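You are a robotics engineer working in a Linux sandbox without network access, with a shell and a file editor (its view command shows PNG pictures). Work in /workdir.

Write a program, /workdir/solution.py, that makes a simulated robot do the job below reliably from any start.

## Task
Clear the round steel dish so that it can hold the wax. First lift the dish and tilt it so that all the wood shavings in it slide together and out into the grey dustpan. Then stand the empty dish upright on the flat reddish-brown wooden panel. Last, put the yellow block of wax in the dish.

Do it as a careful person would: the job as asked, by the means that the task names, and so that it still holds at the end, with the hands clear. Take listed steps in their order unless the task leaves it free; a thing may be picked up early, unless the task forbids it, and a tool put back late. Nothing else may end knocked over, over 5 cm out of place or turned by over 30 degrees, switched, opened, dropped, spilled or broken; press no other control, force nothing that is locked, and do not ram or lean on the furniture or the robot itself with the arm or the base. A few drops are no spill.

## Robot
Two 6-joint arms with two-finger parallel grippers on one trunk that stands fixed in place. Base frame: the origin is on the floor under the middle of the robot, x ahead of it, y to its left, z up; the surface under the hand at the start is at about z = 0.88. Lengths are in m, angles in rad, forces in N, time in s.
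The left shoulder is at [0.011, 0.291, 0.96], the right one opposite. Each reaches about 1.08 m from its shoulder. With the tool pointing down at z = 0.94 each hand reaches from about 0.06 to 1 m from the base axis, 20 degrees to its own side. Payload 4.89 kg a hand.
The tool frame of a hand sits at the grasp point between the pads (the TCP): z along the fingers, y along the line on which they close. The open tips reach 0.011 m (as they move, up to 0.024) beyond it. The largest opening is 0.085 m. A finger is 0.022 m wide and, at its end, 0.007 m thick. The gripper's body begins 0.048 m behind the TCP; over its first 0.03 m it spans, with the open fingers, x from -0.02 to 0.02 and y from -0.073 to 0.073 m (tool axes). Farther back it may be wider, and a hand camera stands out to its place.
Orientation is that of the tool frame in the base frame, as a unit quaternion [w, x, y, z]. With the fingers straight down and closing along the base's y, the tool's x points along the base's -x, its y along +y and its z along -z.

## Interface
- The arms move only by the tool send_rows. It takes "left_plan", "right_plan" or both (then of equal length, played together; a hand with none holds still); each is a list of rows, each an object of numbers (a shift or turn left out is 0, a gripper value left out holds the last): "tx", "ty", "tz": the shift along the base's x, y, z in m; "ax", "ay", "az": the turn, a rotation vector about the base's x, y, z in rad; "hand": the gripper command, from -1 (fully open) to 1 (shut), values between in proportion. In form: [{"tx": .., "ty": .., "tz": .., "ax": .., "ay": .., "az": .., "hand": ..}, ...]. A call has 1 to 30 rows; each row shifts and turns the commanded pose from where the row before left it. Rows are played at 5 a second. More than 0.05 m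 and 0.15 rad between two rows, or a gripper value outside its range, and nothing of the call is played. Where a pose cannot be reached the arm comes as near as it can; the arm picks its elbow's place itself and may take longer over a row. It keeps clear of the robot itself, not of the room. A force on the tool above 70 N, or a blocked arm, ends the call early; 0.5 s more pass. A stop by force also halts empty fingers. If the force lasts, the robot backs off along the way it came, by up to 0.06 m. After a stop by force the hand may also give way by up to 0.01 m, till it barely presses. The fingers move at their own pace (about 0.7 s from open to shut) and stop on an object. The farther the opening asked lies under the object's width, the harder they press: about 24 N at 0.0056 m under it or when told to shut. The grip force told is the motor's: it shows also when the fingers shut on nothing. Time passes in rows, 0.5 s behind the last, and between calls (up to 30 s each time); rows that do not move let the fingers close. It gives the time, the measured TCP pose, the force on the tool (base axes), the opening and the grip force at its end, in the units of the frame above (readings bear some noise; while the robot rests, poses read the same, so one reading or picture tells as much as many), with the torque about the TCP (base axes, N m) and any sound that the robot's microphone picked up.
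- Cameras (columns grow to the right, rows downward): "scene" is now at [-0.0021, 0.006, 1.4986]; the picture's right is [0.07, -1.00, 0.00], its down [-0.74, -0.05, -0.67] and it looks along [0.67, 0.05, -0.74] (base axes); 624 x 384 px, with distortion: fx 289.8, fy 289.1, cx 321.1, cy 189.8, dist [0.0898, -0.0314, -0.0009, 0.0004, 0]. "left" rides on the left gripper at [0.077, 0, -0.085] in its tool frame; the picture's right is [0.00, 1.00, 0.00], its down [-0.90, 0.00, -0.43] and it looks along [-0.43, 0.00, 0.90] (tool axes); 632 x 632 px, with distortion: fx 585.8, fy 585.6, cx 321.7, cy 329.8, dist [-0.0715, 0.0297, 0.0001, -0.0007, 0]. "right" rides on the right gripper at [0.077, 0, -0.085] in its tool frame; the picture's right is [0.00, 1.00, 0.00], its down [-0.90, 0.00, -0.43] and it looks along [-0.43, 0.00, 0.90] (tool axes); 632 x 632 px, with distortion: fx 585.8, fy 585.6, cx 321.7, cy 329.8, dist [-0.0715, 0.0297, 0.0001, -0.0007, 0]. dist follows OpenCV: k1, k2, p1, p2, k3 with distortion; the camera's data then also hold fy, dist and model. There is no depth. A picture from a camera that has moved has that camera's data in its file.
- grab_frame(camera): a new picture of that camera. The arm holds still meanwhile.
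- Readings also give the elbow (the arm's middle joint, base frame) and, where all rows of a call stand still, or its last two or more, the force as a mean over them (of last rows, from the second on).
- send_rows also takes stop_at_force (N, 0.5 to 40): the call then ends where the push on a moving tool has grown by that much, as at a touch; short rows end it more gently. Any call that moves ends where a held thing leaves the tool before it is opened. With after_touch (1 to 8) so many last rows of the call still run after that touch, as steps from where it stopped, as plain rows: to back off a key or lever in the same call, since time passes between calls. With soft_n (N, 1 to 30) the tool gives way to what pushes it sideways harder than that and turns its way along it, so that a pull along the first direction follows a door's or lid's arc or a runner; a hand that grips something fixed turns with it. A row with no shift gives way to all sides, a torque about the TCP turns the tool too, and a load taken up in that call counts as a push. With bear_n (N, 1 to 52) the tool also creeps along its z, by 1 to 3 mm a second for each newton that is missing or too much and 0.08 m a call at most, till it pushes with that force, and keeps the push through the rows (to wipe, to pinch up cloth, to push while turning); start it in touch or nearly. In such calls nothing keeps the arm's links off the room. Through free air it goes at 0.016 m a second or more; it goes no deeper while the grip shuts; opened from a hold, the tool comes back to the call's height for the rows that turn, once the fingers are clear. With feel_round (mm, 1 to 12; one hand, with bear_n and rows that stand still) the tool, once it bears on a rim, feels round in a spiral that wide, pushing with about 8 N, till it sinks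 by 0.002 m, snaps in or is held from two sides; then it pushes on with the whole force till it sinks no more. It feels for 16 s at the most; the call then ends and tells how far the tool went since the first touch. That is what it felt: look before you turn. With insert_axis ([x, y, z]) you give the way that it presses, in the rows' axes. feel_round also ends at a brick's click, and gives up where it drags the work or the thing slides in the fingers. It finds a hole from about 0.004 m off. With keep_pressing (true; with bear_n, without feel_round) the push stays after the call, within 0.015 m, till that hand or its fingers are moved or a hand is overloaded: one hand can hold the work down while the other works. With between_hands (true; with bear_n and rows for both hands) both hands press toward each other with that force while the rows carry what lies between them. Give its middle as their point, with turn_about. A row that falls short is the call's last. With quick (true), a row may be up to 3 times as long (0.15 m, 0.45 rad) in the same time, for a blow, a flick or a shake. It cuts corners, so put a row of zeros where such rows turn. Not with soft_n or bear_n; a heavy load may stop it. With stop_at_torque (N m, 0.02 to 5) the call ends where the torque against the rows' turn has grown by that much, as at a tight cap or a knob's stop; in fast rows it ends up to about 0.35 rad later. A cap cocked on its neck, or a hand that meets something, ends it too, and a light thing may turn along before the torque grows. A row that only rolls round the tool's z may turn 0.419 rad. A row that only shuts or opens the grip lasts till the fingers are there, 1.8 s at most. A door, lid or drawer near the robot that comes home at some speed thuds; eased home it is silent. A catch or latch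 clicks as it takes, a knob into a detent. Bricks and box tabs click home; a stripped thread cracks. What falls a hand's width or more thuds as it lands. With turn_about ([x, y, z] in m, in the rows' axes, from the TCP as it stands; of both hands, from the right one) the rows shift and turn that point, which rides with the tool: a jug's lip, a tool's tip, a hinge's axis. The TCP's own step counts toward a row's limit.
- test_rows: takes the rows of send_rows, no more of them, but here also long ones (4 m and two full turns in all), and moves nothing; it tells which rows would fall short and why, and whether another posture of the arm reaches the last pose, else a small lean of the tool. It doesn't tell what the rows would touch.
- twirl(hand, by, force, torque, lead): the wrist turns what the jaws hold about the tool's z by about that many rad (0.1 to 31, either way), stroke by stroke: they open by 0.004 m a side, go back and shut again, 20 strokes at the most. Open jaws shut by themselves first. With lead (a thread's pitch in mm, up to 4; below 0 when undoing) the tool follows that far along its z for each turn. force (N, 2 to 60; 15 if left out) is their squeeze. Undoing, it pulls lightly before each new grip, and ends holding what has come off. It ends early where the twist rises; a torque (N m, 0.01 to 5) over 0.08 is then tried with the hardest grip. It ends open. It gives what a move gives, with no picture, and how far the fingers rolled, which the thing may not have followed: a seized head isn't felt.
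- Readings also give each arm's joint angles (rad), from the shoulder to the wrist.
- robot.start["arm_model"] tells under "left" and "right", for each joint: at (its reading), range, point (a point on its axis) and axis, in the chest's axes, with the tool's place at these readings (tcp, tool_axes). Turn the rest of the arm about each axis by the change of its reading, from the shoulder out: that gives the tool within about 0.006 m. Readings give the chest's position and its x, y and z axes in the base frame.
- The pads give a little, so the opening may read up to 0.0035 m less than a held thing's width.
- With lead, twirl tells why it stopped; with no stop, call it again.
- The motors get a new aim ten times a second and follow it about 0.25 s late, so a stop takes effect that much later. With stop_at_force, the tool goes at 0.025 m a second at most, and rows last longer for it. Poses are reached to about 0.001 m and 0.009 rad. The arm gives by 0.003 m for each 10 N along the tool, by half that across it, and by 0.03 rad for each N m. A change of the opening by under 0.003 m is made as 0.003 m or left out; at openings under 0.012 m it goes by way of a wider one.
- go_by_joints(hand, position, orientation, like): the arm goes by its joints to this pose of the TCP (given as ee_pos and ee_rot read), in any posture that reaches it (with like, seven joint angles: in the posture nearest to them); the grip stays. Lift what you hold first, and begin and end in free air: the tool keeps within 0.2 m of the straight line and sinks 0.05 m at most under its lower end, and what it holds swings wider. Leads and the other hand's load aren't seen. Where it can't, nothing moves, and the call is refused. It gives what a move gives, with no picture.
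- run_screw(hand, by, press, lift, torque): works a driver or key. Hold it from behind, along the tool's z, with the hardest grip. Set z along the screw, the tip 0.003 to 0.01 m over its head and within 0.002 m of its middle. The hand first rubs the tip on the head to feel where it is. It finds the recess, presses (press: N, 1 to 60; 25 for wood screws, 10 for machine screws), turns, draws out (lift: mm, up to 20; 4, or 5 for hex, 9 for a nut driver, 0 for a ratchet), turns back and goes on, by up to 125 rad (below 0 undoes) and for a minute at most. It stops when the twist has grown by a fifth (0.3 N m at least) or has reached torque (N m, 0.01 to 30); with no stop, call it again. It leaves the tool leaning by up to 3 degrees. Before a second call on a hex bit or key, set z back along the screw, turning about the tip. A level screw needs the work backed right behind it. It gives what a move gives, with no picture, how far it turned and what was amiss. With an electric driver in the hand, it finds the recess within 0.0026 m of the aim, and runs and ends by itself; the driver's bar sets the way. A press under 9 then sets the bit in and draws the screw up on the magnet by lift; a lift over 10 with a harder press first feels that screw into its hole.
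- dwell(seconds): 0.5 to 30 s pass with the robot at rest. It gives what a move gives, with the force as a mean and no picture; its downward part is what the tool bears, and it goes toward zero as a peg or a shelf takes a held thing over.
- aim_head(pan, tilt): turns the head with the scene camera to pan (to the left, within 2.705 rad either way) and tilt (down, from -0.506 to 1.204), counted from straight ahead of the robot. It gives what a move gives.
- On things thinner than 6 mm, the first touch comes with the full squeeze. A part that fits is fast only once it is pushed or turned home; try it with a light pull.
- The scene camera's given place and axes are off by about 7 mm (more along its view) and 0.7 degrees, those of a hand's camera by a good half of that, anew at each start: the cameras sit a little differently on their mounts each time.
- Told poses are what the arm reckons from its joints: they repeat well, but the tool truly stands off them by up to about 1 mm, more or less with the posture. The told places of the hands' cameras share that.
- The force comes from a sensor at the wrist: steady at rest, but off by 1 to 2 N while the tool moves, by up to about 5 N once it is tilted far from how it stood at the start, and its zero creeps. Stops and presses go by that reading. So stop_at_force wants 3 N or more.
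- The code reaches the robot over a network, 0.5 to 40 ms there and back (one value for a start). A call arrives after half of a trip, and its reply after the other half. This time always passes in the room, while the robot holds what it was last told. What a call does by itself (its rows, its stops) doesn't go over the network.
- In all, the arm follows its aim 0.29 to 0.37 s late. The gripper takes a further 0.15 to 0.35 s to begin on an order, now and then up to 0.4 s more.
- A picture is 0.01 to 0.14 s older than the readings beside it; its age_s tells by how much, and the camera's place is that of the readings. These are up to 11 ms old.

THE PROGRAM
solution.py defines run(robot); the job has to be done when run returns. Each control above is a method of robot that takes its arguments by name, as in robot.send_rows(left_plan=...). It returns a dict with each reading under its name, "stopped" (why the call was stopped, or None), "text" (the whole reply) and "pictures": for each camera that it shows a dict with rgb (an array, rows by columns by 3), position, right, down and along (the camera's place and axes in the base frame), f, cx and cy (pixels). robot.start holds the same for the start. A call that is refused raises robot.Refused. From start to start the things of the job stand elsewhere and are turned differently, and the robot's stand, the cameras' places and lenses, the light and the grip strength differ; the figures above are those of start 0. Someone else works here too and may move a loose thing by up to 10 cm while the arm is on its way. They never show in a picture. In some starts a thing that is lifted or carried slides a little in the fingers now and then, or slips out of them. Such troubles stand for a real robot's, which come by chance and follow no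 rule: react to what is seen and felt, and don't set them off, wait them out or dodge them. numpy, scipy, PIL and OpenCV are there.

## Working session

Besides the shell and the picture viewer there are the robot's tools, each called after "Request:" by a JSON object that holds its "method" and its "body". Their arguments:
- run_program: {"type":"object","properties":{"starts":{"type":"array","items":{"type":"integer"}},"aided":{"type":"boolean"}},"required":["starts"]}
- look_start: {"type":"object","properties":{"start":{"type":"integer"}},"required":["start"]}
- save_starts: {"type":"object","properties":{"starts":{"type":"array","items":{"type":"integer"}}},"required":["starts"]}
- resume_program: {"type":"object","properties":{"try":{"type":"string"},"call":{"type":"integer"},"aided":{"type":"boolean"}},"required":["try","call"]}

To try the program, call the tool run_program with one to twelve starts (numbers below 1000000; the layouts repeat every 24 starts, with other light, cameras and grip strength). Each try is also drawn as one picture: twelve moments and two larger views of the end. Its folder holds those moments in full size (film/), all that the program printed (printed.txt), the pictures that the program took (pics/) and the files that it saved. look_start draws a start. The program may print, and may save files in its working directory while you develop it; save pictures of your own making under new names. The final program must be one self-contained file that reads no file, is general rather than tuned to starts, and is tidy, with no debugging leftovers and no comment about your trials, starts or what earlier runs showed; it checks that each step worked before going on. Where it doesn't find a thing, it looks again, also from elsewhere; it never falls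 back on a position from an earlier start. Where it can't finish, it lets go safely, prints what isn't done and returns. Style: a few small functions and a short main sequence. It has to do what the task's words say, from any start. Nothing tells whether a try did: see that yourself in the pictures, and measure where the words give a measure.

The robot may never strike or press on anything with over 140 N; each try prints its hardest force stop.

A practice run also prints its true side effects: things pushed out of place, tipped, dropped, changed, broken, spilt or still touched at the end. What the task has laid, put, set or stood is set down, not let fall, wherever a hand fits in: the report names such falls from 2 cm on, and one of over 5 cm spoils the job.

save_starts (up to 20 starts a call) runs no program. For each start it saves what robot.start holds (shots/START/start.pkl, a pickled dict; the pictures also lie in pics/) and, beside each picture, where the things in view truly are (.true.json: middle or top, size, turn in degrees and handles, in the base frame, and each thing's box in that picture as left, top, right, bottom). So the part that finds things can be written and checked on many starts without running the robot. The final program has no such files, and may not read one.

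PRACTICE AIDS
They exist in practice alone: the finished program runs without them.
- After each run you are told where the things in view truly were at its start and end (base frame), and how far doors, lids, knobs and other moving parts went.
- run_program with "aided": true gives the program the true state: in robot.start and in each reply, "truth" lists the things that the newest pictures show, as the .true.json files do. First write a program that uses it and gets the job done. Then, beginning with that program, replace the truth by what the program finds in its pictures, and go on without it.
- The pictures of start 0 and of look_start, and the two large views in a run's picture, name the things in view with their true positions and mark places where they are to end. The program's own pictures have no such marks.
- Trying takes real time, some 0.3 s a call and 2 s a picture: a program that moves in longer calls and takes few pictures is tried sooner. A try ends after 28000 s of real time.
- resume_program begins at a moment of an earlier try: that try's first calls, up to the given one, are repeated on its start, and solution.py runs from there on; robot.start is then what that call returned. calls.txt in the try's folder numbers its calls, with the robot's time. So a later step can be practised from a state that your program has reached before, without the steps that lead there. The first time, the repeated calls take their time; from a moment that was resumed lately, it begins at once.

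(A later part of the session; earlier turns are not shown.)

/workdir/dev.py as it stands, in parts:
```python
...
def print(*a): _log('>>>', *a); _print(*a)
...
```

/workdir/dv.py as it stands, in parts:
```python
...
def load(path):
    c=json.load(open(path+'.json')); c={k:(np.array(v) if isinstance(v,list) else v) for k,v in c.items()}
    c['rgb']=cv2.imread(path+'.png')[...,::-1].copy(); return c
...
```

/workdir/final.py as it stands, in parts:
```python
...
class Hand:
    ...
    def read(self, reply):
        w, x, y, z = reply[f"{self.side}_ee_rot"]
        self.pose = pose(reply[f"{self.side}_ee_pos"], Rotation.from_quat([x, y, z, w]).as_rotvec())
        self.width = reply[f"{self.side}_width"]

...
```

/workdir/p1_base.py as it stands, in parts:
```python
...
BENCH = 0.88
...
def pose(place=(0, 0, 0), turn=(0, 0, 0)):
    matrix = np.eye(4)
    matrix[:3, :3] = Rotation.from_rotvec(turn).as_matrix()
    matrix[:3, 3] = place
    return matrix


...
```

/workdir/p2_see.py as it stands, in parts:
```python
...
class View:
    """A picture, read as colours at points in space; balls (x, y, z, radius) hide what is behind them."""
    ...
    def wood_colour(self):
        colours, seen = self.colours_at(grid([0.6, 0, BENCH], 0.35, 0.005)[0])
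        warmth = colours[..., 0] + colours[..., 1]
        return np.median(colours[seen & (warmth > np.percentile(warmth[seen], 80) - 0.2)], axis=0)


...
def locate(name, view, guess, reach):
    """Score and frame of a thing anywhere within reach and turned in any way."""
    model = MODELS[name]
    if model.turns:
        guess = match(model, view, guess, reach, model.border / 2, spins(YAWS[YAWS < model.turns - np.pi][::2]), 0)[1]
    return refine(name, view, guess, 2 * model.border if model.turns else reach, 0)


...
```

Request:
{"method": "run_program", "body": {"starts": [5000,5001,5002,5003,5004,5005,5006,5007,5008,5009,5010,5011]}}

```text
start 5000: the program ran to its end; ended at 136 s after 59 calls; force stops 0; side effects: none; picture: runs/033_start5000/film.png
truly, at the start (base frame, m): steel oil dish middle [0.866, -0.338, 0.9], turned 22.0 degrees; dustpan middle [0.389, -0.264, 0.912], turned 44.0 degrees; wood shaving middle [0.883, -0.338, 0.896], turned 22.0 degrees; wood shaving middle [0.855, -0.347, 0.893], turned 24.0 degrees; wood shaving middle [0.856, -0.313, 0.895], turned 22.0 degrees; cherry panel middle [0.831, 0.284, 0.889], turned -131.0 degrees; beeswax block middle [0.64, 0.098, 0.891], turned 107.0 degrees; sanding block middle [0.51, 0.06, 0.895], turned -100.0 degrees; diamond sharpening stone middle [0.5, 0.35, 0.893], turned -179.0 degrees; leather strop middle [0.629, 0.306, 0.888], turned 179.0 degrees; short pine board middle [0.323, 0.37, 0.89], turned 180.0 degrees
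truly, at the end (base frame, m): steel oil dish middle [0.836, 0.284, 0.918], turned 133.0 degrees; dustpan middle [0.389, -0.264, 0.912], turned 44.0 degrees; wood shaving middle [0.438, -0.201, 0.894], turned 11.0 degrees; wood shaving middle [0.419, -0.234, 0.89], turned 11.0 degrees; wood shaving middle [0.421, -0.259, 0.893], turned 114.0 degrees; cherry panel middle [0.831, 0.284, 0.889], turned -131.0 degrees; beeswax block middle [0.835, 0.284, 0.916], turned 120.0 degrees
Looking again: the wax is not where it should be.
Done: the shavings are poured out, and the dish stands on the panel with the wax in it.

start 5001: the program ran to its end; ended at 113 s after 47 calls; force stops 0; side effects: none; picture: runs/033_start5001/film.png
truly, at the start (base frame, m): steel oil dish middle [0.872, -0.209, 0.9], turned 69.0 degrees; dustpan middle [0.442, -0.21, 0.912], turned 125.0 degrees; wood shaving middle [0.884, -0.196, 0.896], turned 69.0 degrees; wood shaving middle [0.87, -0.223, 0.893], turned 71.0 degrees; wood shaving middle [0.847, -0.199, 0.895], turned 69.0 degrees; cherry panel middle [0.878, 0.105, 0.889], turned -90.0 degrees; beeswax block middle [0.802, -0.064, 0.891], turned 21.0 degrees; sanding block middle [0.51, 0.11, 0.895], turned -100.0 degrees
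truly, at the end (base frame, m): steel oil dish middle [0.884, 0.106, 0.918], turned 131.0 degrees; dustpan middle [0.442, -0.21, 0.912], turned 125.0 degrees; wood shaving middle [0.451, -0.2, 0.893], turned 160.0 degrees; wood shaving middle [0.415, -0.173, 0.89], turned 173.0 degrees; wood shaving middle [0.43, -0.216, 0.893], turned 67.0 degrees; cherry panel middle [0.878, 0.105, 0.889], turned -90.0 degrees; beeswax block middle [0.884, 0.106, 0.916], turned 20.0 degrees
Done: the shavings are poured out, and the dish stands on the panel with the wax in it.

start 5002: the program ran to its end; ended at 128 s after 58 calls; force stops 0; side effects: none; picture: runs/033_start5002/film.png
truly, at the start (base frame, m): steel oil dish middle [0.911, -0.246, 0.9], turned 33.0 degrees; dustpan middle [0.433, -0.146, 0.912], turned 13.0 degrees; wood shaving middle [0.928, -0.243, 0.896], turned 33.0 degrees; wood shaving middle [0.902, -0.256, 0.893], turned 35.0 degrees; wood shaving middle [0.897, -0.223, 0.895], turned 33.0 degrees; cherry panel middle [0.837, 0.049, 0.889], turned -108.0 degrees; beeswax block middle [0.759, 0.323, 0.891], turned -107.0 degrees; sanding block middle [0.51, 0.16, 0.895], turned -100.0 degrees
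truly, at the end (base frame, m): steel oil dish middle [0.838, 0.048, 0.918], turned 84.0 degrees; dustpan middle [0.433, -0.146, 0.912], turned 13.0 degrees; wood shaving middle [0.517, -0.181, 0.893], turned 12.0 degrees; wood shaving middle [0.479, -0.182, 0.89], turned -46.0 degrees; wood shaving middle [0.483, -0.244, 0.894], turned -126.0 degrees; cherry panel middle [0.837, 0.049, 0.889], turned -108.0 degrees; beeswax block middle [0.838, 0.048, 0.916], turned -164.0 degrees
Looking again: the wax is not where it should be.
Done: the shavings are poured out, and the dish stands on the panel with the wax in it.

start 5003: the program ran to its end; ended at 157 s after 71 calls; force stops 0; side effects: none; picture: runs/033_start5003/film.png
truly, at the start (base frame, m): steel oil dish middle [0.938, -0.258, 0.9], turned 148.0 degrees; dustpan middle [0.587, -0.192, 0.912], turned -178.0 degrees; wood shaving middle [0.928, -0.245, 0.896], turned 148.0 degrees; wood shaving middle [0.951, -0.262, 0.893], turned 150.0 degrees; wood shaving middle [0.923, -0.281, 0.895], turned 148.0 degrees; cherry panel middle [0.908, 0.068, 0.889], turned -50.0 degrees; beeswax block middle [0.746, 0.063, 0.891], turned -89.0 degrees; sanding block middle [0.56, 0.11, 0.895], turned -100.0 degrees
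truly, at the end (base frame, m): steel oil dish middle [0.912, 0.064, 0.918], turned -176.0 degrees; dustpan middle [0.587, -0.192, 0.912], turned -178.0 degrees; wood shaving middle [0.617, -0.216, 0.893], turned 17.0 degrees; wood shaving middle [0.546, -0.242, 0.893], turned 104.0 degrees; wood shaving middle [0.56, -0.224, 0.893], turned -127.0 degrees; cherry panel middle [0.908, 0.068, 0.889], turned -50.0 degrees; beeswax block middle [0.913, 0.064, 0.916], turned -177.0 degrees
Looking again: the wax is not where it should be.
Looking again: the wax slipped out of the fingers.
Done: the shavings are poured out, and the dish stands on the panel with the wax in it.

start 5004: the program ran to its end; ended at 112 s after 47 calls; force stops 0; side effects: none; picture: runs/033_start5004/film.png
truly, at the start (base frame, m): steel oil dish middle [0.771, -0.136, 0.9], turned 170.0 degrees; dustpan middle [0.433, -0.198, 0.912], turned 167.0 degrees; wood shaving middle [0.756, -0.127, 0.896], turned 170.0 degrees; wood shaving middle [0.785, -0.135, 0.893], turned 172.0 degrees; wood shaving middle [0.766, -0.162, 0.895], turned 170.0 degrees; cherry panel middle [0.853, 0.103, 0.889], turned -156.0 degrees; beeswax block middle [0.69, 0.131, 0.891], turned 37.0 degrees; sanding block middle [0.51, 0.11, 0.895], turned -100.0 degrees; diamond sharpening stone middle [0.5, 0.4, 0.893], turned -179.0 degrees; leather strop middle [0.629, 0.356, 0.888], turned 179.0 degrees; short pine board middle [0.323, 0.42, 0.89], turned 180.0 degrees
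truly, at the end (base frame, m): steel oil dish middle [0.855, 0.102, 0.918], turned -114.0 degrees; dustpan middle [0.433, -0.198, 0.912], turned 167.0 degrees; wood shaving middle [0.387, -0.179, 0.893], turned 150.0 degrees; wood shaving middle [0.429, -0.189, 0.89], turned 161.0 degrees; wood shaving middle [0.39, -0.268, 0.893], turned 147.0 degrees; cherry panel middle [0.853, 0.103, 0.889], turned -156.0 degrees; beeswax block middle [0.856, 0.102, 0.916], turned 19.0 degrees
Done: the shavings are poured out, and the dish stands on the panel with the wax in it.

start 5005: the program ran to its end; ended at 158 s after 72 calls; force stops 0; side effects: none; picture: runs/033_start5005/film.png
truly, at the start (base frame, m): steel oil dish middle [0.914, -0.293, 0.9], turned 96.0 degrees; dustpan middle [0.493, -0.281, 0.912], turned 159.0 degrees; wood shaving middle [0.919, -0.277, 0.896], turned 96.0 degrees; wood shaving middle [0.919, -0.306, 0.893], turned 98.0 degrees; wood shaving middle [0.887, -0.295, 0.895], turned 96.0 degrees; cherry panel middle [0.918, -0.095, 0.889], turned -10.0 degrees; beeswax block middle [0.527, 0.171, 0.891], turned -43.0 degrees; sanding block middle [0.56, 0.06, 0.895], turned -100.0 degrees
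truly, at the end (base frame, m): steel oil dish middle [0.916, -0.115, 0.918], turned 140.0 degrees; dustpan middle [0.493, -0.281, 0.912], turned 160.0 degrees; wood shaving middle [0.478, -0.3, 0.894], turned 96.0 degrees; wood shaving middle [0.455, -0.273, 0.89], turned -30.0 degrees; wood shaving middle [0.455, -0.321, 0.893], turned 78.0 degrees; cherry panel middle [0.918, -0.095, 0.889], turned -10.0 degrees; beeswax block middle [0.916, -0.115, 0.916], turned -4.0 degrees
Looking again: the wax slipped out of the fingers.
Looking again: the wax is not where it should be.
Done: the shavings are poured out, and the dish stands on the panel with the wax in it.

start 5006: the program ran to its end; ended at 130 s after 58 calls; force stops 0; side effects: none; picture: runs/033_start5006/film.png
truly, at the start (base frame, m): steel oil dish middle [0.608, -0.207, 0.9], turned -93.0 degrees; dustpan middle [0.355, -0.163, 0.912], turned 66.0 degrees; wood shaving middle [0.601, -0.222, 0.896], turned -92.0 degrees; wood shaving middle [0.606, -0.193, 0.893], turned -92.0 degrees; wood shaving middle [0.635, -0.209, 0.895], turned -93.0 degrees; cherry panel middle [0.86, 0.28, 0.889], turned 66.0 degrees; beeswax block middle [0.816, 0.062, 0.891], turned 4.0 degrees; sanding block middle [0.51, 0.16, 0.895], turned -100.0 degrees
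truly, at the end (base frame, m): steel oil dish middle [0.851, 0.282, 0.918], turned -43.0 degrees; dustpan middle [0.355, -0.163, 0.912], turned 66.0 degrees; wood shaving middle [0.38, -0.146, 0.894], turned 16.0 degrees; wood shaving middle [0.364, -0.115, 0.89], turned 169.0 degrees; wood shaving middle [0.4, -0.12, 0.894], turned -57.0 degrees; cherry panel middle [0.86, 0.28, 0.889], turned 66.0 degrees; beeswax block middle [0.851, 0.282, 0.916], turned 20.0 degrees
Looking again: the wax is not where it should be.
Done: the shavings are poured out, and the dish stands on the panel with the wax in it.

start 5007: the program ran to its end; ended at 131 s after 58 calls; force stops 0; side effects: none; picture: runs/033_start5007/film.png
truly, at the start (base frame, m): steel oil dish middle [0.741, -0.16, 0.9], turned 176.0 degrees; dustpan middle [0.416, -0.121, 0.912], turned 74.0 degrees; wood shaving middle [0.726, -0.153, 0.896], turned 177.0 degrees; wood shaving middle [0.755, -0.157, 0.893], turned 178.0 degrees; wood shaving middle [0.739, -0.187, 0.895], turned 176.0 degrees; cherry panel middle [0.837, 0.192, 0.889], turned -25.0 degrees; beeswax block middle [0.702, -0.036, 0.891], turned 157.0 degrees; sanding block middle [0.51, 0.16, 0.895], turned -100.0 degrees; diamond sharpening stone middle [0.5, 0.45, 0.893], turned -179.0 degrees
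truly, at the end (base frame, m): steel oil dish middle [0.845, 0.193, 0.918], turned -88.0 degrees; dustpan middle [0.416, -0.121, 0.912], turned 74.0 degrees; wood shaving middle [0.494, -0.131, 0.893], turned -176.0 degrees; wood shaving middle [0.432, -0.107, 0.893], turned 138.0 degrees; wood shaving middle [0.438, -0.085, 0.893], turned -121.0 degrees; cherry panel middle [0.837, 0.192, 0.889], turned -25.0 degrees; beeswax block middle [0.845, 0.193, 0.916], turned 179.0 degrees
Looking again: the wax is not where it should be.
Done: the shavings are poured out, and the dish stands on the panel with the wax in it.

start 5008: the program ran to its end; ended at 132 s after 60 calls; force stops 0; side effects: none; picture: runs/033_start5008/film.png
truly, at the start (base frame, m): steel oil dish middle [0.757, -0.239, 0.9], turned -83.0 degrees; dustpan middle [0.401, -0.179, 0.912], turned 92.0 degrees; wood shaving middle [0.753, -0.256, 0.896], turned -83.0 degrees; wood shaving middle [0.752, -0.226, 0.893], turned -81.0 degrees; wood shaving middle [0.784, -0.236, 0.895], turned -83.0 degrees; cherry panel middle [0.731, -0.042, 0.889], turned 61.0 degrees; beeswax block middle [0.859, 0.167, 0.891], turned 69.0 degrees; sanding block middle [0.51, 0.16, 0.895], turned -100.0 degrees
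truly, at the end (base frame, m): steel oil dish middle [0.731, -0.041, 0.918], turned -61.0 degrees; dustpan middle [0.401, -0.179, 0.912], turned 92.0 degrees; wood shaving middle [0.401, -0.186, 0.892], turned -86.0 degrees; wood shaving middle [0.389, -0.158, 0.893], turned 75.0 degrees; wood shaving middle [0.432, -0.15, 0.893], turned 34.0 degrees; cherry panel middle [0.731, -0.042, 0.889], turned 61.0 degrees; beeswax block middle [0.73, -0.041, 0.916], turned 52.0 degrees
Looking again: the wax slipped out of the fingers.
Done: the shavings are poured out, and the dish stands on the panel with the wax in it.

start 5009: the program ran to its end; ended at 116 s after 47 calls; force stops 0; side effects: none; picture: runs/033_start5009/film.png
truly, at the start (base frame, m): steel oil dish middle [0.865, -0.197, 0.9], turned 81.0 degrees; dustpan middle [0.522, -0.118, 0.912], turned -29.0 degrees; wood shaving middle [0.874, -0.183, 0.896], turned 82.0 degrees; wood shaving middle [0.866, -0.211, 0.893], turned 83.0 degrees; wood shaving middle [0.839, -0.193, 0.895], turned 82.0 degrees; cherry panel middle [0.85, 0.343, 0.889], turned -48.0 degrees; beeswax block middle [0.84, 0.153, 0.891], turned -41.0 degrees; sanding block middle [0.51, 0.16, 0.895], turned -100.0 degrees; diamond sharpening stone middle [0.5, 0.45, 0.893], turned -179.0 degrees
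truly, at the end (base frame, m): steel oil dish middle [0.848, 0.346, 0.918], turned -179.0 degrees; dustpan middle [0.522, -0.118, 0.912], turned -29.0 degrees; wood shaving middle [0.554, -0.118, 0.893], turned 88.0 degrees; wood shaving middle [0.61, -0.143, 0.891], turned 34.0 degrees; wood shaving middle [0.55, -0.139, 0.894], turned 83.0 degrees; cherry panel middle [0.85, 0.343, 0.889], turned -48.0 degrees; beeswax block middle [0.849, 0.346, 0.916], turned -27.0 degrees
Done: the shavings are poured out, and the dish stands on the panel with the wax in it.

start 5010: the program ran to its end; ended at 123 s after 48 calls; force stops 0; side effects: none; picture: runs/033_start5010/film.png
truly, at the start (base frame, m): steel oil dish middle [0.81, -0.253, 0.9], turned 59.0 degrees; dustpan middle [0.55, -0.245, 0.912], turned -66.0 degrees; wood shaving middle [0.824, -0.243, 0.896], turned 59.0 degrees; wood shaving middle [0.806, -0.266, 0.893], turned 61.0 degrees; wood shaving middle [0.787, -0.239, 0.895], turned 59.0 degrees; cherry panel middle [0.931, 0.219, 0.889], turned 171.0 degrees; beeswax block middle [0.782, -0.075, 0.891], turned 140.0 degrees; sanding block middle [0.56, 0.06, 0.895], turned -100.0 degrees
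truly, at the end (base frame, m): steel oil dish middle [0.927, 0.183, 0.918], turned -176.0 degrees; dustpan middle [0.55, -0.245, 0.912], turned -66.0 degrees; wood shaving middle [0.591, -0.298, 0.895], turned -36.0 degrees; wood shaving middle [0.604, -0.269, 0.89], turned 178.0 degrees; wood shaving middle [0.57, -0.284, 0.894], turned -153.0 degrees; cherry panel middle [0.931, 0.219, 0.889], turned 171.0 degrees; beeswax block middle [0.928, 0.183, 0.916], turned 160.0 degrees
Done: the shavings are poured out, and the dish stands on the panel with the wax in it.

start 5011: the program ran to its end; ended at 129 s after 58 calls; force stops 0; side effects: none; picture: runs/033_start5011/film.png
truly, at the start (base frame, m): steel oil dish middle [0.914, -0.2, 0.9], turned 166.0 degrees; dustpan middle [0.411, -0.201, 0.912], turned 87.0 degrees; wood shaving middle [0.9, -0.19, 0.896], turned 166.0 degrees; wood shaving middle [0.928, -0.2, 0.893], turned 168.0 degrees; wood shaving middle [0.907, -0.226, 0.895], turned 166.0 degrees; cherry panel middle [0.797, 0.001, 0.889], turned -173.0 degrees; beeswax block middle [0.64, 0.1, 0.891], turned 180.0 degrees; sanding block middle [0.51, 0.11, 0.895], turned -100.0 degrees; diamond sharpening stone middle [0.5, 0.4, 0.893], turned -179.0 degrees; leather strop middle [0.629, 0.356, 0.888], turned 179.0 degrees; short pine board middle [0.323, 0.42, 0.89], turned 180.0 degrees
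truly, at the end (base frame, m): steel oil dish middle [0.794, 0.007, 0.918], turned -177.0 degrees; dustpan middle [0.411, -0.201, 0.912], turned 87.0 degrees; wood shaving middle [0.463, -0.232, 0.895], turned -169.0 degrees; wood shaving middle [0.393, -0.198, 0.89], turned 34.0 degrees; wood shaving middle [0.4, -0.146, 0.892], turned 142.0 degrees; cherry panel middle [0.797, 0.001, 0.889], turned -173.0 degrees; beeswax block middle [0.795, 0.007, 0.916], turned -174.0 degrees
Looking again: the wax is not where it should be.
Done: the shavings are poured out, and the dish stands on the panel with the wax in it.
```

```bash
cd /workdir && cat > chk.py <<'E'
import numpy as np,sys
# start: dish xy | panel xy yaw | pan xy yaw | wax xy | shavings xy*3
for l in open(sys.argv[1]):
    v=list(map(float,l.split())); s=int(v[0]); d=np.array(v[1:3]); p=np.array(v[3:5]); py=np.radians(v[5]); n=np.array(v[6:8]); ny=np.radians(v[8]); w=np.array(v[9:11]); sh=np.reshape(v[11:],(-1,2))
    M=lambda a:np.array([[np.cos(a),np.sin(a)],[-np.sin(a),np.cos(a)]])
    dp=M(py)@(d-p); S=(sh-n)@M(ny).T-[0.035,0]
    print(s,'dish centre inside panel edge by %.0f mm;'%(1000*min(0.075-abs(dp[0]),0.11-abs(dp[1]))),'wax off dish centre %.0f mm;'%(1000*np.linalg.norm(w-d)),'shavings: to lip edge >= %.0f mm, to side >= %.0f mm, to back >= %.0f mm'%(1000*(0.136-S[:,0].max()),1000*(0.1215-abs(S[:,1]).max()),1000*(S[:,0].min()+0.08)))
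E
cat > e1.txt <<'E'
5000 .836 .284 .831 .284 -131 .389 -.264 44 .835 .284 .438 -.201 .419 -.234 .421 -.259
5001 .884 .106 .878 .105 -90 .442 -.21 125 .884 .106 .451 -.2 .415 -.173 .43 -.216
5002 .838 .048 .837 .049 -108 .433 -.146 13 .838 .048 .517 -.181 .479 -.182 .483 -.244
5003 .912 .064 .908 .068 -50 .587 -.192 -178 .913 .064 .617 -.216 .546 -.242 .56 -.224
5004 .855 .102 .853 .103 -156 .433 -.198 167 .856 .102 .387 -.179 .429 -.189 .39 -.268
5005 .916 -.115 .918 -.095 -10 .493 -.281 160 .916 -.115 .478 -.3 .455 -.273 .455 -.321
5006 .851 .282 .86 .28 66 .355 -.163 66 .851 .282 .38 -.146 .364 -.115 .4 -.12
5007 .845 .193 .837 .192 -25 .416 -.121 74 .845 .193 .494 -.131 .432 -.107 .438 -.085
5008 .731 -.041 .731 -.042 61 .401 -.179 92 .73 -.041 .401 -.186 .389 -.158 .432 -.15
5009 .848 .346 .85 .343 -48 .522 -.118 -29 .849 .346 .554 -.118 .61 -.143 .55 -.139
5010 .927 .183 .931 .219 171 .55 -.245 -66 .928 .183 .591 -.298 .604 -.269 .57 -.284
5011 .794 .007 .797 .001 -173 .411 -.201 87 .795 .007 .463 -.232 .393 -.198 .4 -.146
E
python chk.py e1.txt; cat > moved.py <<'E'
import sys,glob,numpy as np,dv
exec(''.join(open(f).read() for f in ('p1_base.py','p2_see.py')))
for s in sys.argv[2:]:
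    out=[]
    for f in sorted(glob.glob(f'runs/{sys.argv[1]}_start{s}/pics/*scene.png'))[1:]:
        P=dv.load(f[:-4]); v=View(P); v=View(P,(),v.wood_colour()); out.append(np.round(locate('wax',v,pose([0.62,0,BENCH]),0.65)[1][:2,3],3).tolist())
    print(s,'wax in successive scene pictures',out)
E
python moved.py 033 5000 5002 5003 5005 5006 5007 5011
```

```text
5000 dish centre inside panel edge by 72 mm; wax off dish centre 1 mm; shavings: to lip edge >= 92 mm, to side >= 103 mm, to back >= 71 mm
5001 dish centre inside panel edge by 74 mm; wax off dish centre 0 mm; shavings: to lip edge >= 125 mm, to side >= 108 mm, to back >= 47 mm
5002 dish centre inside panel edge by 74 mm; wax off dish centre 0 mm; shavings: to lip edge >= 97 mm, to side >= 15 mm, to back >= 72 mm
5003 dish centre inside panel edge by 69 mm; wax off dish centre 1 mm; shavings: to lip edge >= 128 mm, to side >= 73 mm, to back >= 16 mm
5004 dish centre inside panel edge by 74 mm; wax off dish centre 1 mm; shavings: to lip edge >= 122 mm, to side >= 44 mm, to back >= 51 mm
5005 dish centre inside panel edge by 73 mm; wax off dish centre 0 mm; shavings: to lip edge >= 133 mm, to side >= 71 mm, to back >= 53 mm
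5006 dish centre inside panel edge by 73 mm; wax off dish centre 0 mm; shavings: to lip edge >= 113 mm, to side >= 98 mm, to back >= 71 mm
5007 dish centre inside panel edge by 68 mm; wax off dish centre 0 mm; shavings: to lip edge >= 130 mm, to side >= 44 mm, to back >= 57 mm
5008 dish centre inside panel edge by 74 mm; wax off dish centre 1 mm; shavings: to lip edge >= 143 mm, to side >= 90 mm, to back >= 38 mm
5009 dish centre inside panel edge by 71 mm; wax off dish centre 1 mm; shavings: to lip edge >= 82 mm, to side >= 101 mm, to back >= 73 mm
5010 dish centre inside panel edge by 73 mm; wax off dish centre 1 mm; shavings: to lip edge >= 106 mm, to side >= 82 mm, to back >= 89 mm
5011 dish centre inside panel edge by 73 mm; wax off dish centre 1 mm; shavings: to lip edge >= 117 mm, to side >= 68 mm, to back >= 17 mm
5000 wax in successive scene pictures [[0.652, 0.098], [0.652, 0.098], [0.6, 0.086]]
5002 wax in successive scene pictures [[0.762, 0.329], [0.762, 0.328], [0.704, 0.302]]
5003 wax in successive scene pictures [[0.746, 0.066], [0.744, 0.064], [0.705, 0.132], [0.732, 0.124]]
5005 wax in successive scene pictures [[0.522, 0.166], [0.522, 0.166], [0.522, 0.166], [0.488, 0.122]]
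5006 wax in successive scene pictures [[0.812, 0.067], [0.812, 0.068], [0.884, 0.008]]
5007 wax in successive scene pictures [[0.702, -0.04], [0.7, -0.04], [0.624, 0.004]]
5011 wax in successive scene pictures [[0.642, 0.118], [0.642, 0.118], [0.608, 0.026]]
```

View /workdir/runs/033_start5003/film.png

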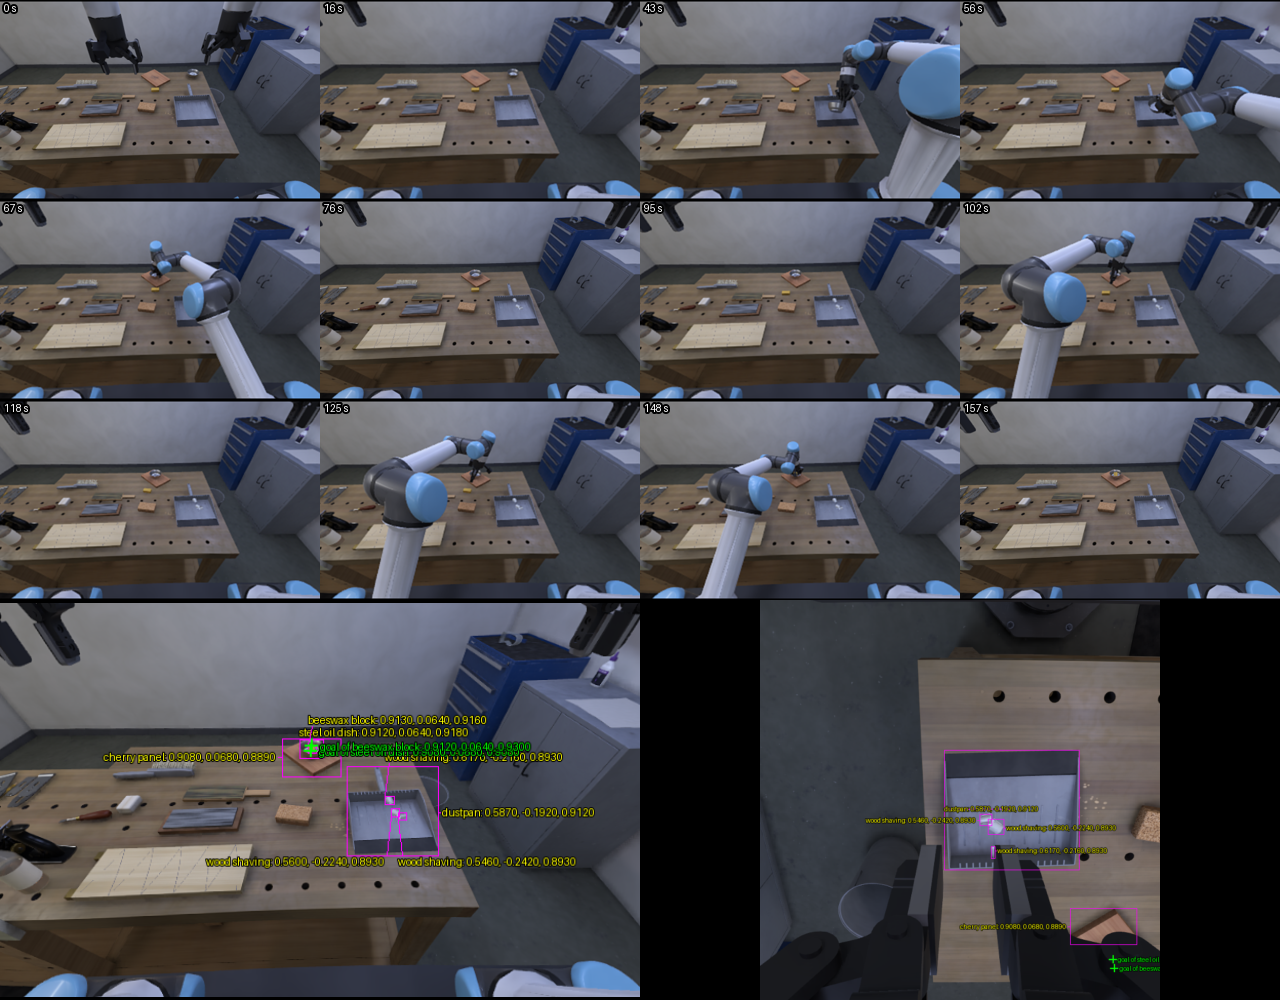

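Request:
{"method": "run_program", "body": {"starts": [5012,5013,5014,5015,5016,5017,5018,5019,5020,5021,5022,5023]}}

```text
start 5012: the program ran to its end; ended at 112 s after 47 calls; force stops 0; side effects: none; picture: runs/034_start5012/film.png
truly, at the start (base frame, m): steel oil dish middle [0.845, 0.103, 0.9], turned -50.0 degrees; dustpan middle [0.581, -0.141, 0.912], turned 96.0 degrees; wood shaving middle [0.85, 0.086, 0.896], turned -50.0 degrees; wood shaving middle [0.834, 0.111, 0.893], turned -48.0 degrees; wood shaving middle [0.866, 0.119, 0.895], turned -50.0 degrees; cherry panel middle [0.844, 0.365, 0.889], turned -144.0 degrees; beeswax block middle [0.767, -0.014, 0.891], turned 164.0 degrees; sanding block middle [0.51, 0.16, 0.895], turned -100.0 degrees
truly, at the end (base frame, m): steel oil dish middle [0.844, 0.368, 0.918], turned -18.0 degrees; dustpan middle [0.581, -0.141, 0.912], turned 96.0 degrees; wood shaving middle [0.574, -0.045, 0.893], turned 169.0 degrees; wood shaving middle [0.558, -0.075, 0.89], turned -39.0 degrees; wood shaving middle [0.58, -0.115, 0.894], turned 73.0 degrees; cherry panel middle [0.844, 0.365, 0.889], turned -144.0 degrees; beeswax block middle [0.845, 0.367, 0.916], turned -164.0 degrees
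Done: the shavings are poured out, and the dish stands on the panel with the wax in it.

start 5013: the program ran to its end; ended at 115 s after 47 calls; force stops 0; side effects: none; picture: runs/034_start5013/film.png
truly, at the start (base frame, m): steel oil dish middle [0.811, -0.175, 0.9], turned 159.0 degrees; dustpan middle [0.311, -0.08, 0.912], turned -85.0 degrees; wood shaving middle [0.798, -0.164, 0.896], turned 160.0 degrees; wood shaving middle [0.825, -0.177, 0.893], turned 161.0 degrees; wood shaving middle [0.801, -0.2, 0.895], turned 159.0 degrees; cherry panel middle [0.818, 0.191, 0.889], turned 18.0 degrees; beeswax block middle [0.778, 0.012, 0.891], turned -174.0 degrees; sanding block middle [0.51, 0.16, 0.895], turned -100.0 degrees
truly, at the end (base frame, m): steel oil dish middle [0.82, 0.192, 0.918], turned 111.0 degrees; dustpan middle [0.311, -0.08, 0.912], turned -85.0 degrees; wood shaving middle [0.332, -0.09, 0.892], turned -69.0 degrees; wood shaving middle [0.369, -0.091, 0.89], turned -136.0 degrees; wood shaving middle [0.323, -0.118, 0.894], turned 168.0 degrees; cherry panel middle [0.818, 0.191, 0.889], turned 18.0 degrees; beeswax block middle [0.82, 0.192, 0.916], turned -163.0 degrees
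Done: the shavings are poured out, and the dish stands on the panel with the wax in it.

start 5014: the program ran to its end; ended at 112 s after 47 calls; force stops 0; side effects: none; picture: runs/034_start5014/film.png
truly, at the start (base frame, m): steel oil dish middle [0.87, -0.323, 0.9], turned -77.0 degrees; dustpan middle [0.492, -0.251, 0.912], turned -44.0 degrees; wood shaving middle [0.867, -0.34, 0.896], turned -77.0 degrees; wood shaving middle [0.864, -0.311, 0.893], turned -75.0 degrees; wood shaving middle [0.896, -0.318, 0.895], turned -77.0 degrees; cherry panel middle [0.848, 0.118, 0.889], turned -101.0 degrees; beeswax block middle [0.662, 0.017, 0.891], turned -67.0 degrees; sanding block middle [0.51, 0.06, 0.895], turned -100.0 degrees
truly, at the end (base frame, m): steel oil dish middle [0.85, 0.117, 0.918], turned 41.0 degrees; dustpan middle [0.492, -0.251, 0.912], turned -44.0 degrees; wood shaving middle [0.558, -0.312, 0.893], turned -132.0 degrees; wood shaving middle [0.584, -0.287, 0.891], turned -87.0 degrees; wood shaving middle [0.563, -0.261, 0.894], turned -154.0 degrees; cherry panel middle [0.848, 0.118, 0.889], turned -102.0 degrees; beeswax block middle [0.851, 0.118, 0.916], turned -56.0 degrees
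Done: the shavings are poured out, and the dish stands on the panel with the wax in it.

start 5015: the program ran to its end; ended at 114 s after 47 calls; force stops 0; side effects: none; picture: runs/034_start5015/film.png
truly, at the start (base frame, m): steel oil dish middle [0.776, -0.212, 0.9], turned 164.0 degrees; dustpan middle [0.403, -0.095, 0.912], turned 178.0 degrees; wood shaving middle [0.762, -0.202, 0.896], turned 164.0 degrees; wood shaving middle [0.79, -0.212, 0.893], turned 166.0 degrees; wood shaving middle [0.768, -0.238, 0.895], turned 164.0 degrees; cherry panel middle [0.86, 0.25, 0.889], turned 153.0 degrees; beeswax block middle [0.681, 0.074, 0.891], turned -69.0 degrees; sanding block middle [0.51, 0.11, 0.895], turned -100.0 degrees
truly, at the end (base frame, m): steel oil dish middle [0.859, 0.248, 0.918], turned -116.0 degrees; dustpan middle [0.403, -0.095, 0.912], turned 178.0 degrees; wood shaving middle [0.372, -0.058, 0.893], turned -15.0 degrees; wood shaving middle [0.392, -0.094, 0.89], turned -166.0 degrees; wood shaving middle [0.342, -0.118, 0.893], turned 24.0 degrees; cherry panel middle [0.86, 0.25, 0.889], turned 153.0 degrees; beeswax block middle [0.858, 0.248, 0.916], turned -52.0 degrees
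Done: the shavings are poured out, and the dish stands on the panel with the wax in it.

start 5016: the program ran to its end; ended at 114 s after 47 calls; force stops 0; side effects: none; picture: runs/034_start5016/film.png
truly, at the start (base frame, m): steel oil dish middle [0.821, -0.253, 0.9], turned -53.0 degrees; dustpan middle [0.513, -0.141, 0.912], turned 159.0 degrees; wood shaving middle [0.826, -0.27, 0.896], turned -53.0 degrees; wood shaving middle [0.81, -0.244, 0.893], turned -51.0 degrees; wood shaving middle [0.843, -0.237, 0.895], turned -53.0 degrees; cherry panel middle [0.871, 0.247, 0.889], turned -99.0 degrees; beeswax block middle [0.538, 0.22, 0.891], turned 76.0 degrees; sanding block middle [0.56, 0.11, 0.895], turned -100.0 degrees; diamond sharpening stone middle [0.55, 0.4, 0.893], turned -179.0 degrees; short pine board middle [0.373, 0.42, 0.89], turned 180.0 degrees
truly, at the end (base frame, m): steel oil dish middle [0.868, 0.248, 0.918], turned 18.0 degrees; dustpan middle [0.513, -0.141, 0.912], turned 159.0 degrees; wood shaving middle [0.523, -0.11, 0.892], turned 48.0 degrees; wood shaving middle [0.499, -0.169, 0.89], turned 161.0 degrees; wood shaving middle [0.51, -0.078, 0.893], turned -81.0 degrees; cherry panel middle [0.871, 0.247, 0.889], turned -99.0 degrees; beeswax block middle [0.869, 0.248, 0.916], turned 80.0 degrees
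Done: the shavings are poured out, and the dish stands on the panel with the wax in it.

start 5017: the program ran to its end; ended at 107 s after 47 calls; force stops 0; side effects: none; picture: runs/034_start5017/film.png
truly, at the start (base frame, m): steel oil dish middle [0.788, -0.25, 0.9], turned -55.0 degrees; dustpan middle [0.461, -0.204, 0.912], turned -88.0 degrees; wood shaving middle [0.792, -0.267, 0.896], turned -54.0 degrees; wood shaving middle [0.777, -0.241, 0.893], turned -53.0 degrees; wood shaving middle [0.81, -0.235, 0.895], turned -55.0 degrees; cherry panel middle [0.867, 0.108, 0.889], turned 131.0 degrees; beeswax block middle [0.683, 0.042, 0.891], turned 70.0 degrees; sanding block middle [0.51, 0.11, 0.895], turned -100.0 degrees
truly, at the end (base frame, m): steel oil dish middle [0.869, 0.118, 0.918], turned -151.0 degrees; dustpan middle [0.461, -0.204, 0.912], turned -88.0 degrees; wood shaving middle [0.511, -0.236, 0.892], turned 154.0 degrees; wood shaving middle [0.462, -0.315, 0.891], turned 59.0 degrees; wood shaving middle [0.484, -0.216, 0.893], turned -37.0 degrees; cherry panel middle [0.867, 0.108, 0.889], turned 131.0 degrees; beeswax block middle [0.869, 0.117, 0.916], turned 21.0 degrees
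Done: the shavings are poured out, and the dish stands on the panel with the wax in it.

start 5018: the program ran to its end; ended at 110 s after 47 calls; force stops 0; side effects: none; picture: runs/034_start5018/film.png
truly, at the start (base frame, m): steel oil dish middle [0.894, -0.164, 0.9], turned -129.0 degrees; dustpan middle [0.595, -0.109, 0.912], turned -7.0 degrees; wood shaving middle [0.879, -0.173, 0.896], turned -129.0 degrees; wood shaving middle [0.9, -0.152, 0.893], turned -127.0 degrees; wood shaving middle [0.914, -0.182, 0.895], turned -129.0 degrees; cherry panel middle [0.885, 0.044, 0.889], turned -10.0 degrees; beeswax block middle [0.835, 0.278, 0.891], turned 20.0 degrees; sanding block middle [0.56, 0.11, 0.895], turned -100.0 degrees; diamond sharpening stone middle [0.55, 0.4, 0.893], turned -179.0 degrees; short pine board middle [0.373, 0.42, 0.89], turned 180.0 degrees
truly, at the end (base frame, m): steel oil dish middle [0.886, 0.041, 0.918], turned -85.0 degrees; dustpan middle [0.595, -0.109, 0.912], turned -7.0 degrees; wood shaving middle [0.609, -0.12, 0.894], turned -98.0 degrees; wood shaving middle [0.626, -0.092, 0.89], turned -38.0 degrees; wood shaving middle [0.67, -0.098, 0.893], turned 121.0 degrees; cherry panel middle [0.885, 0.044, 0.889], turned -10.0 degrees; beeswax block middle [0.886, 0.041, 0.916], turned 1.0 degrees
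Done: the shavings are poured out, and the dish stands on the panel with the wax in it.

start 5019: the program ran to its end; ended at 142 s after 61 calls; force stops 0; side effects: none; picture: runs/034_start5019/film.png
truly, at the start (base frame, m): steel oil dish middle [0.892, -0.152, 0.9], turned -3.0 degrees; dustpan middle [0.431, -0.21, 0.912], turned 2.0 degrees; wood shaving middle [0.907, -0.16, 0.896], turned -3.0 degrees; wood shaving middle [0.878, -0.155, 0.893], turned -1.0 degrees; wood shaving middle [0.894, -0.126, 0.895], turned -3.0 degrees; cherry panel middle [0.882, 0.163, 0.889], turned 176.0 degrees; beeswax block middle [0.807, 0.005, 0.891], turned -5.0 degrees; sanding block middle [0.51, 0.06, 0.895], turned -100.0 degrees
truly, at the end (base frame, m): steel oil dish middle [0.887, 0.158, 0.918], turned 48.0 degrees; dustpan middle [0.431, -0.21, 0.912], turned 2.0 degrees; wood shaving middle [0.451, -0.194, 0.894], turned -108.0 degrees; wood shaving middle [0.475, -0.264, 0.89], turned 1.0 degrees; wood shaving middle [0.55, -0.242, 0.893], turned -100.0 degrees; cherry panel middle [0.882, 0.163, 0.889], turned 176.0 degrees; beeswax block middle [0.887, 0.158, 0.916], turned 6.0 degrees
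Looking again: the wax slipped out of the fingers.
Done: the shavings are poured out, and the dish stands on the panel with the wax in it.

start 5020: the program ran to its end; ended at 114 s after 47 calls; force stops 0; side effects: none; picture: runs/034_start5020/film.png
truly, at the start (base frame, m): steel oil dish middle [0.836, -0.216, 0.9], turned -108.0 degrees; dustpan middle [0.383, -0.19, 0.912], turned 48.0 degrees; wood shaving middle [0.825, -0.229, 0.896], turned -107.0 degrees; wood shaving middle [0.837, -0.202, 0.893], turned -106.0 degrees; wood shaving middle [0.861, -0.225, 0.895], turned -107.0 degrees; cherry panel middle [0.862, 0.154, 0.889], turned -154.0 degrees; beeswax block middle [0.701, -0.103, 0.891], turned 81.0 degrees; sanding block middle [0.51, 0.11, 0.895], turned -100.0 degrees
truly, at the end (base frame, m): steel oil dish middle [0.863, 0.151, 0.918], turned -33.0 degrees; dustpan middle [0.383, -0.19, 0.912], turned 48.0 degrees; wood shaving middle [0.397, -0.178, 0.896], turned 139.0 degrees; wood shaving middle [0.42, -0.169, 0.893], turned 143.0 degrees; wood shaving middle [0.467, -0.156, 0.892], turned -50.0 degrees; cherry panel middle [0.862, 0.154, 0.889], turned -154.0 degrees; beeswax block middle [0.863, 0.15, 0.916], turned 116.0 degrees
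Done: the shavings are poured out, and the dish stands on the panel with the wax in it.

start 5021: the program ran to its end; ended at 113 s after 47 calls; force stops 0; side effects: none; picture: runs/034_start5021/film.png
truly, at the start (base frame, m): steel oil dish middle [0.838, 0.053, 0.9], turned -172.0 degrees; dustpan middle [0.411, -0.121, 0.912], turned 90.0 degrees; wood shaving middle [0.821, 0.057, 0.896], turned -172.0 degrees; wood shaving middle [0.851, 0.058, 0.893], turned -170.0 degrees; wood shaving middle [0.841, 0.026, 0.895], turned -172.0 degrees; cherry panel middle [0.811, 0.267, 0.889], turned -158.0 degrees; beeswax block middle [0.697, -0.014, 0.891], turned -115.0 degrees; sanding block middle [0.51, 0.16, 0.895], turned -100.0 degrees
truly, at the end (base frame, m): steel oil dish middle [0.812, 0.269, 0.918], turned -135.0 degrees; dustpan middle [0.411, -0.121, 0.912], turned 90.0 degrees; wood shaving middle [0.444, -0.028, 0.893], turned -81.0 degrees; wood shaving middle [0.38, -0.041, 0.891], turned 167.0 degrees; wood shaving middle [0.417, -0.087, 0.893], turned 16.0 degrees; cherry panel middle [0.811, 0.267, 0.889], turned -158.0 degrees; beeswax block middle [0.812, 0.269, 0.916], turned -94.0 degrees
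Done: the shavings are poured out, and the dish stands on the panel with the wax in it.

start 5022: the program ran to its end; ended at 112 s after 48 calls; force stops 0; side effects: none; picture: runs/034_start5022/film.png
truly, at the start (base frame, m): steel oil dish middle [0.491, 0.234, 0.9], turned -125.0 degrees; dustpan middle [0.713, 0.28, 0.912], turned -93.0 degrees; wood shaving middle [0.477, 0.225, 0.896], turned -125.0 degrees; wood shaving middle [0.496, 0.247, 0.893], turned -123.0 degrees; wood shaving middle [0.513, 0.218, 0.895], turned -125.0 degrees; cherry panel middle [0.271, -0.233, 0.889], turned -95.0 degrees; beeswax block middle [0.35, 0.083, 0.891], turned 52.0 degrees; sanding block middle [0.64, -0.06, 0.895], turned 80.0 degrees; leather strop middle [0.521, -0.306, 0.888], turned -1.0 degrees; diamond sharpening stone middle [0.65, -0.35, 0.893], turned 1.0 degrees
truly, at the end (base frame, m): steel oil dish middle [0.281, -0.233, 0.918], turned 60.0 degrees; dustpan middle [0.713, 0.28, 0.912], turned -93.0 degrees; wood shaving middle [0.74, 0.3, 0.892], turned -173.0 degrees; wood shaving middle [0.712, 0.221, 0.89], turned 11.0 degrees; wood shaving middle [0.739, 0.231, 0.894], turned 122.0 degrees; cherry panel middle [0.271, -0.233, 0.889], turned -95.0 degrees; beeswax block middle [0.282, -0.233, 0.916], turned 15.0 degrees
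Done: the shavings are poured out, and the dish stands on the panel with the wax in it.

start 5023: the program ran to its end; ended at 114 s after 47 calls; force stops 0; side effects: none; picture: runs/034_start5023/film.png
truly, at the start (base frame, m): steel oil dish middle [0.858, -0.282, 0.9], turned 12.0 degrees; dustpan middle [0.479, -0.197, 0.912], turned -85.0 degrees; wood shaving middle [0.875, -0.285, 0.896], turned 12.0 degrees; wood shaving middle [0.845, -0.289, 0.893], turned 14.0 degrees; wood shaving middle [0.853, -0.256, 0.895], turned 12.0 degrees; cherry panel middle [0.85, 0.06, 0.889], turned -78.0 degrees; beeswax block middle [0.669, 0.099, 0.891], turned -135.0 degrees; sanding block middle [0.51, 0.11, 0.895], turned -100.0 degrees
truly, at the end (base frame, m): steel oil dish middle [0.852, 0.058, 0.918], turned 104.0 degrees; dustpan middle [0.479, -0.197, 0.912], turned -85.0 degrees; wood shaving middle [0.486, -0.221, 0.894], turned 58.0 degrees; wood shaving middle [0.479, -0.253, 0.894], turned -19.0 degrees; wood shaving middle [0.533, -0.276, 0.894], turned 67.0 degrees; cherry panel middle [0.85, 0.06, 0.889], turned -78.0 degrees; beeswax block middle [0.852, 0.058, 0.916], turned -162.0 degrees
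Done: the shavings are poured out, and the dish stands on the panel with the wax in it.
```

```bash
cd /workdir && md5sum solution.py && wc -l solution.py && python -c "import ast;ast.parse(open('solution.py').read());print('ok')" && ls runs | tail -14 && ls runs/034_start5019
```

```text
f3f508e45cc3903782af4f5948fdd334  solution.py
745 solution.py
ok
033_start5010
033_start5011
034_start5012
034_start5013
034_start5014
034_start5015
034_start5016
034_start5017
034_start5018
034_start5019
034_start5020
034_start5021
034_start5022
034_start5023
calls.txt
film
film.png
pics
printed.txt
solution.py
```

View /workdir/runs/034_start5019/film.png

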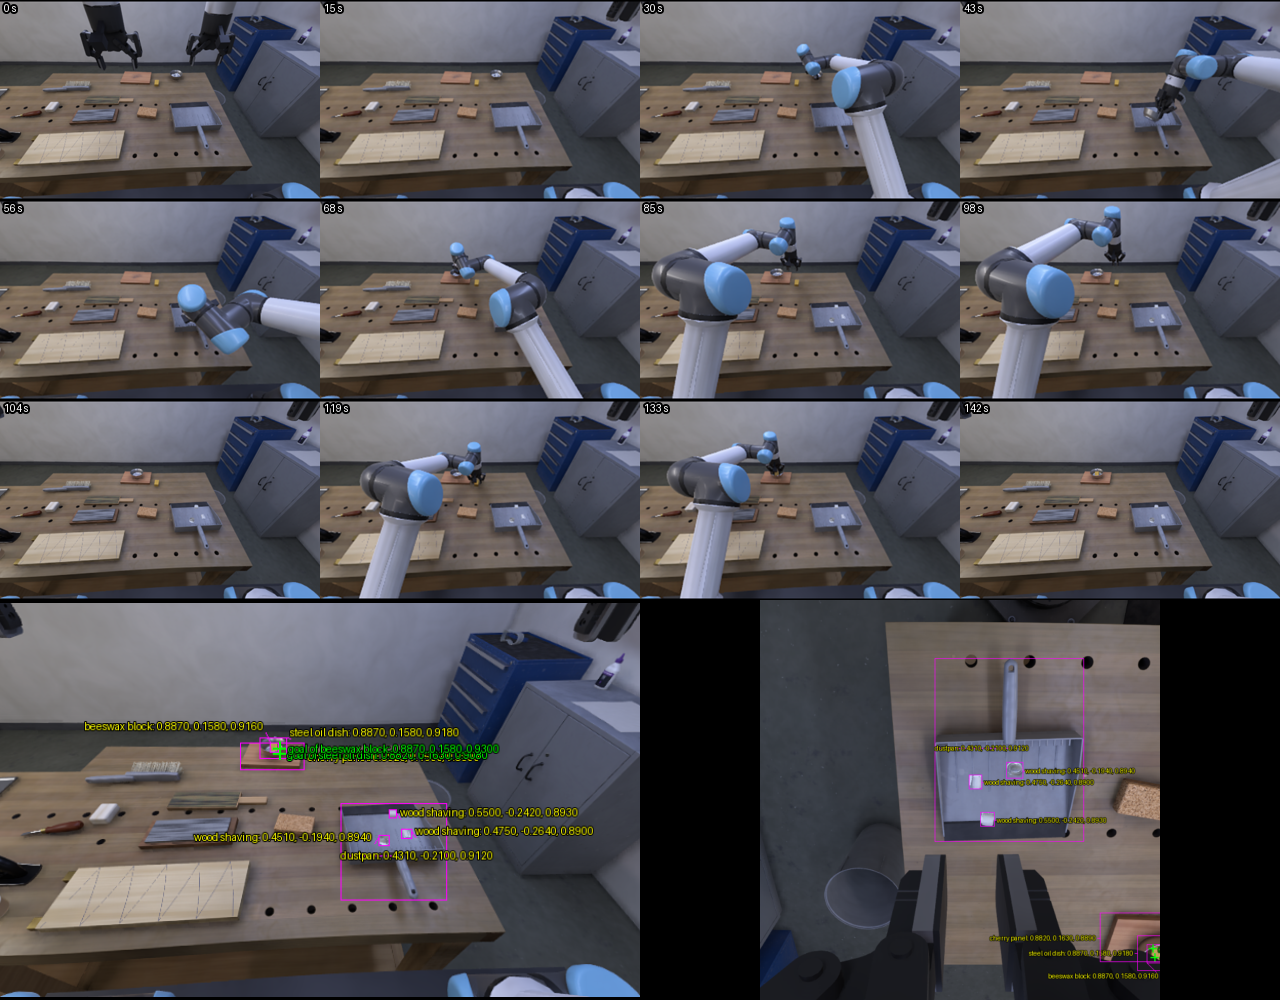

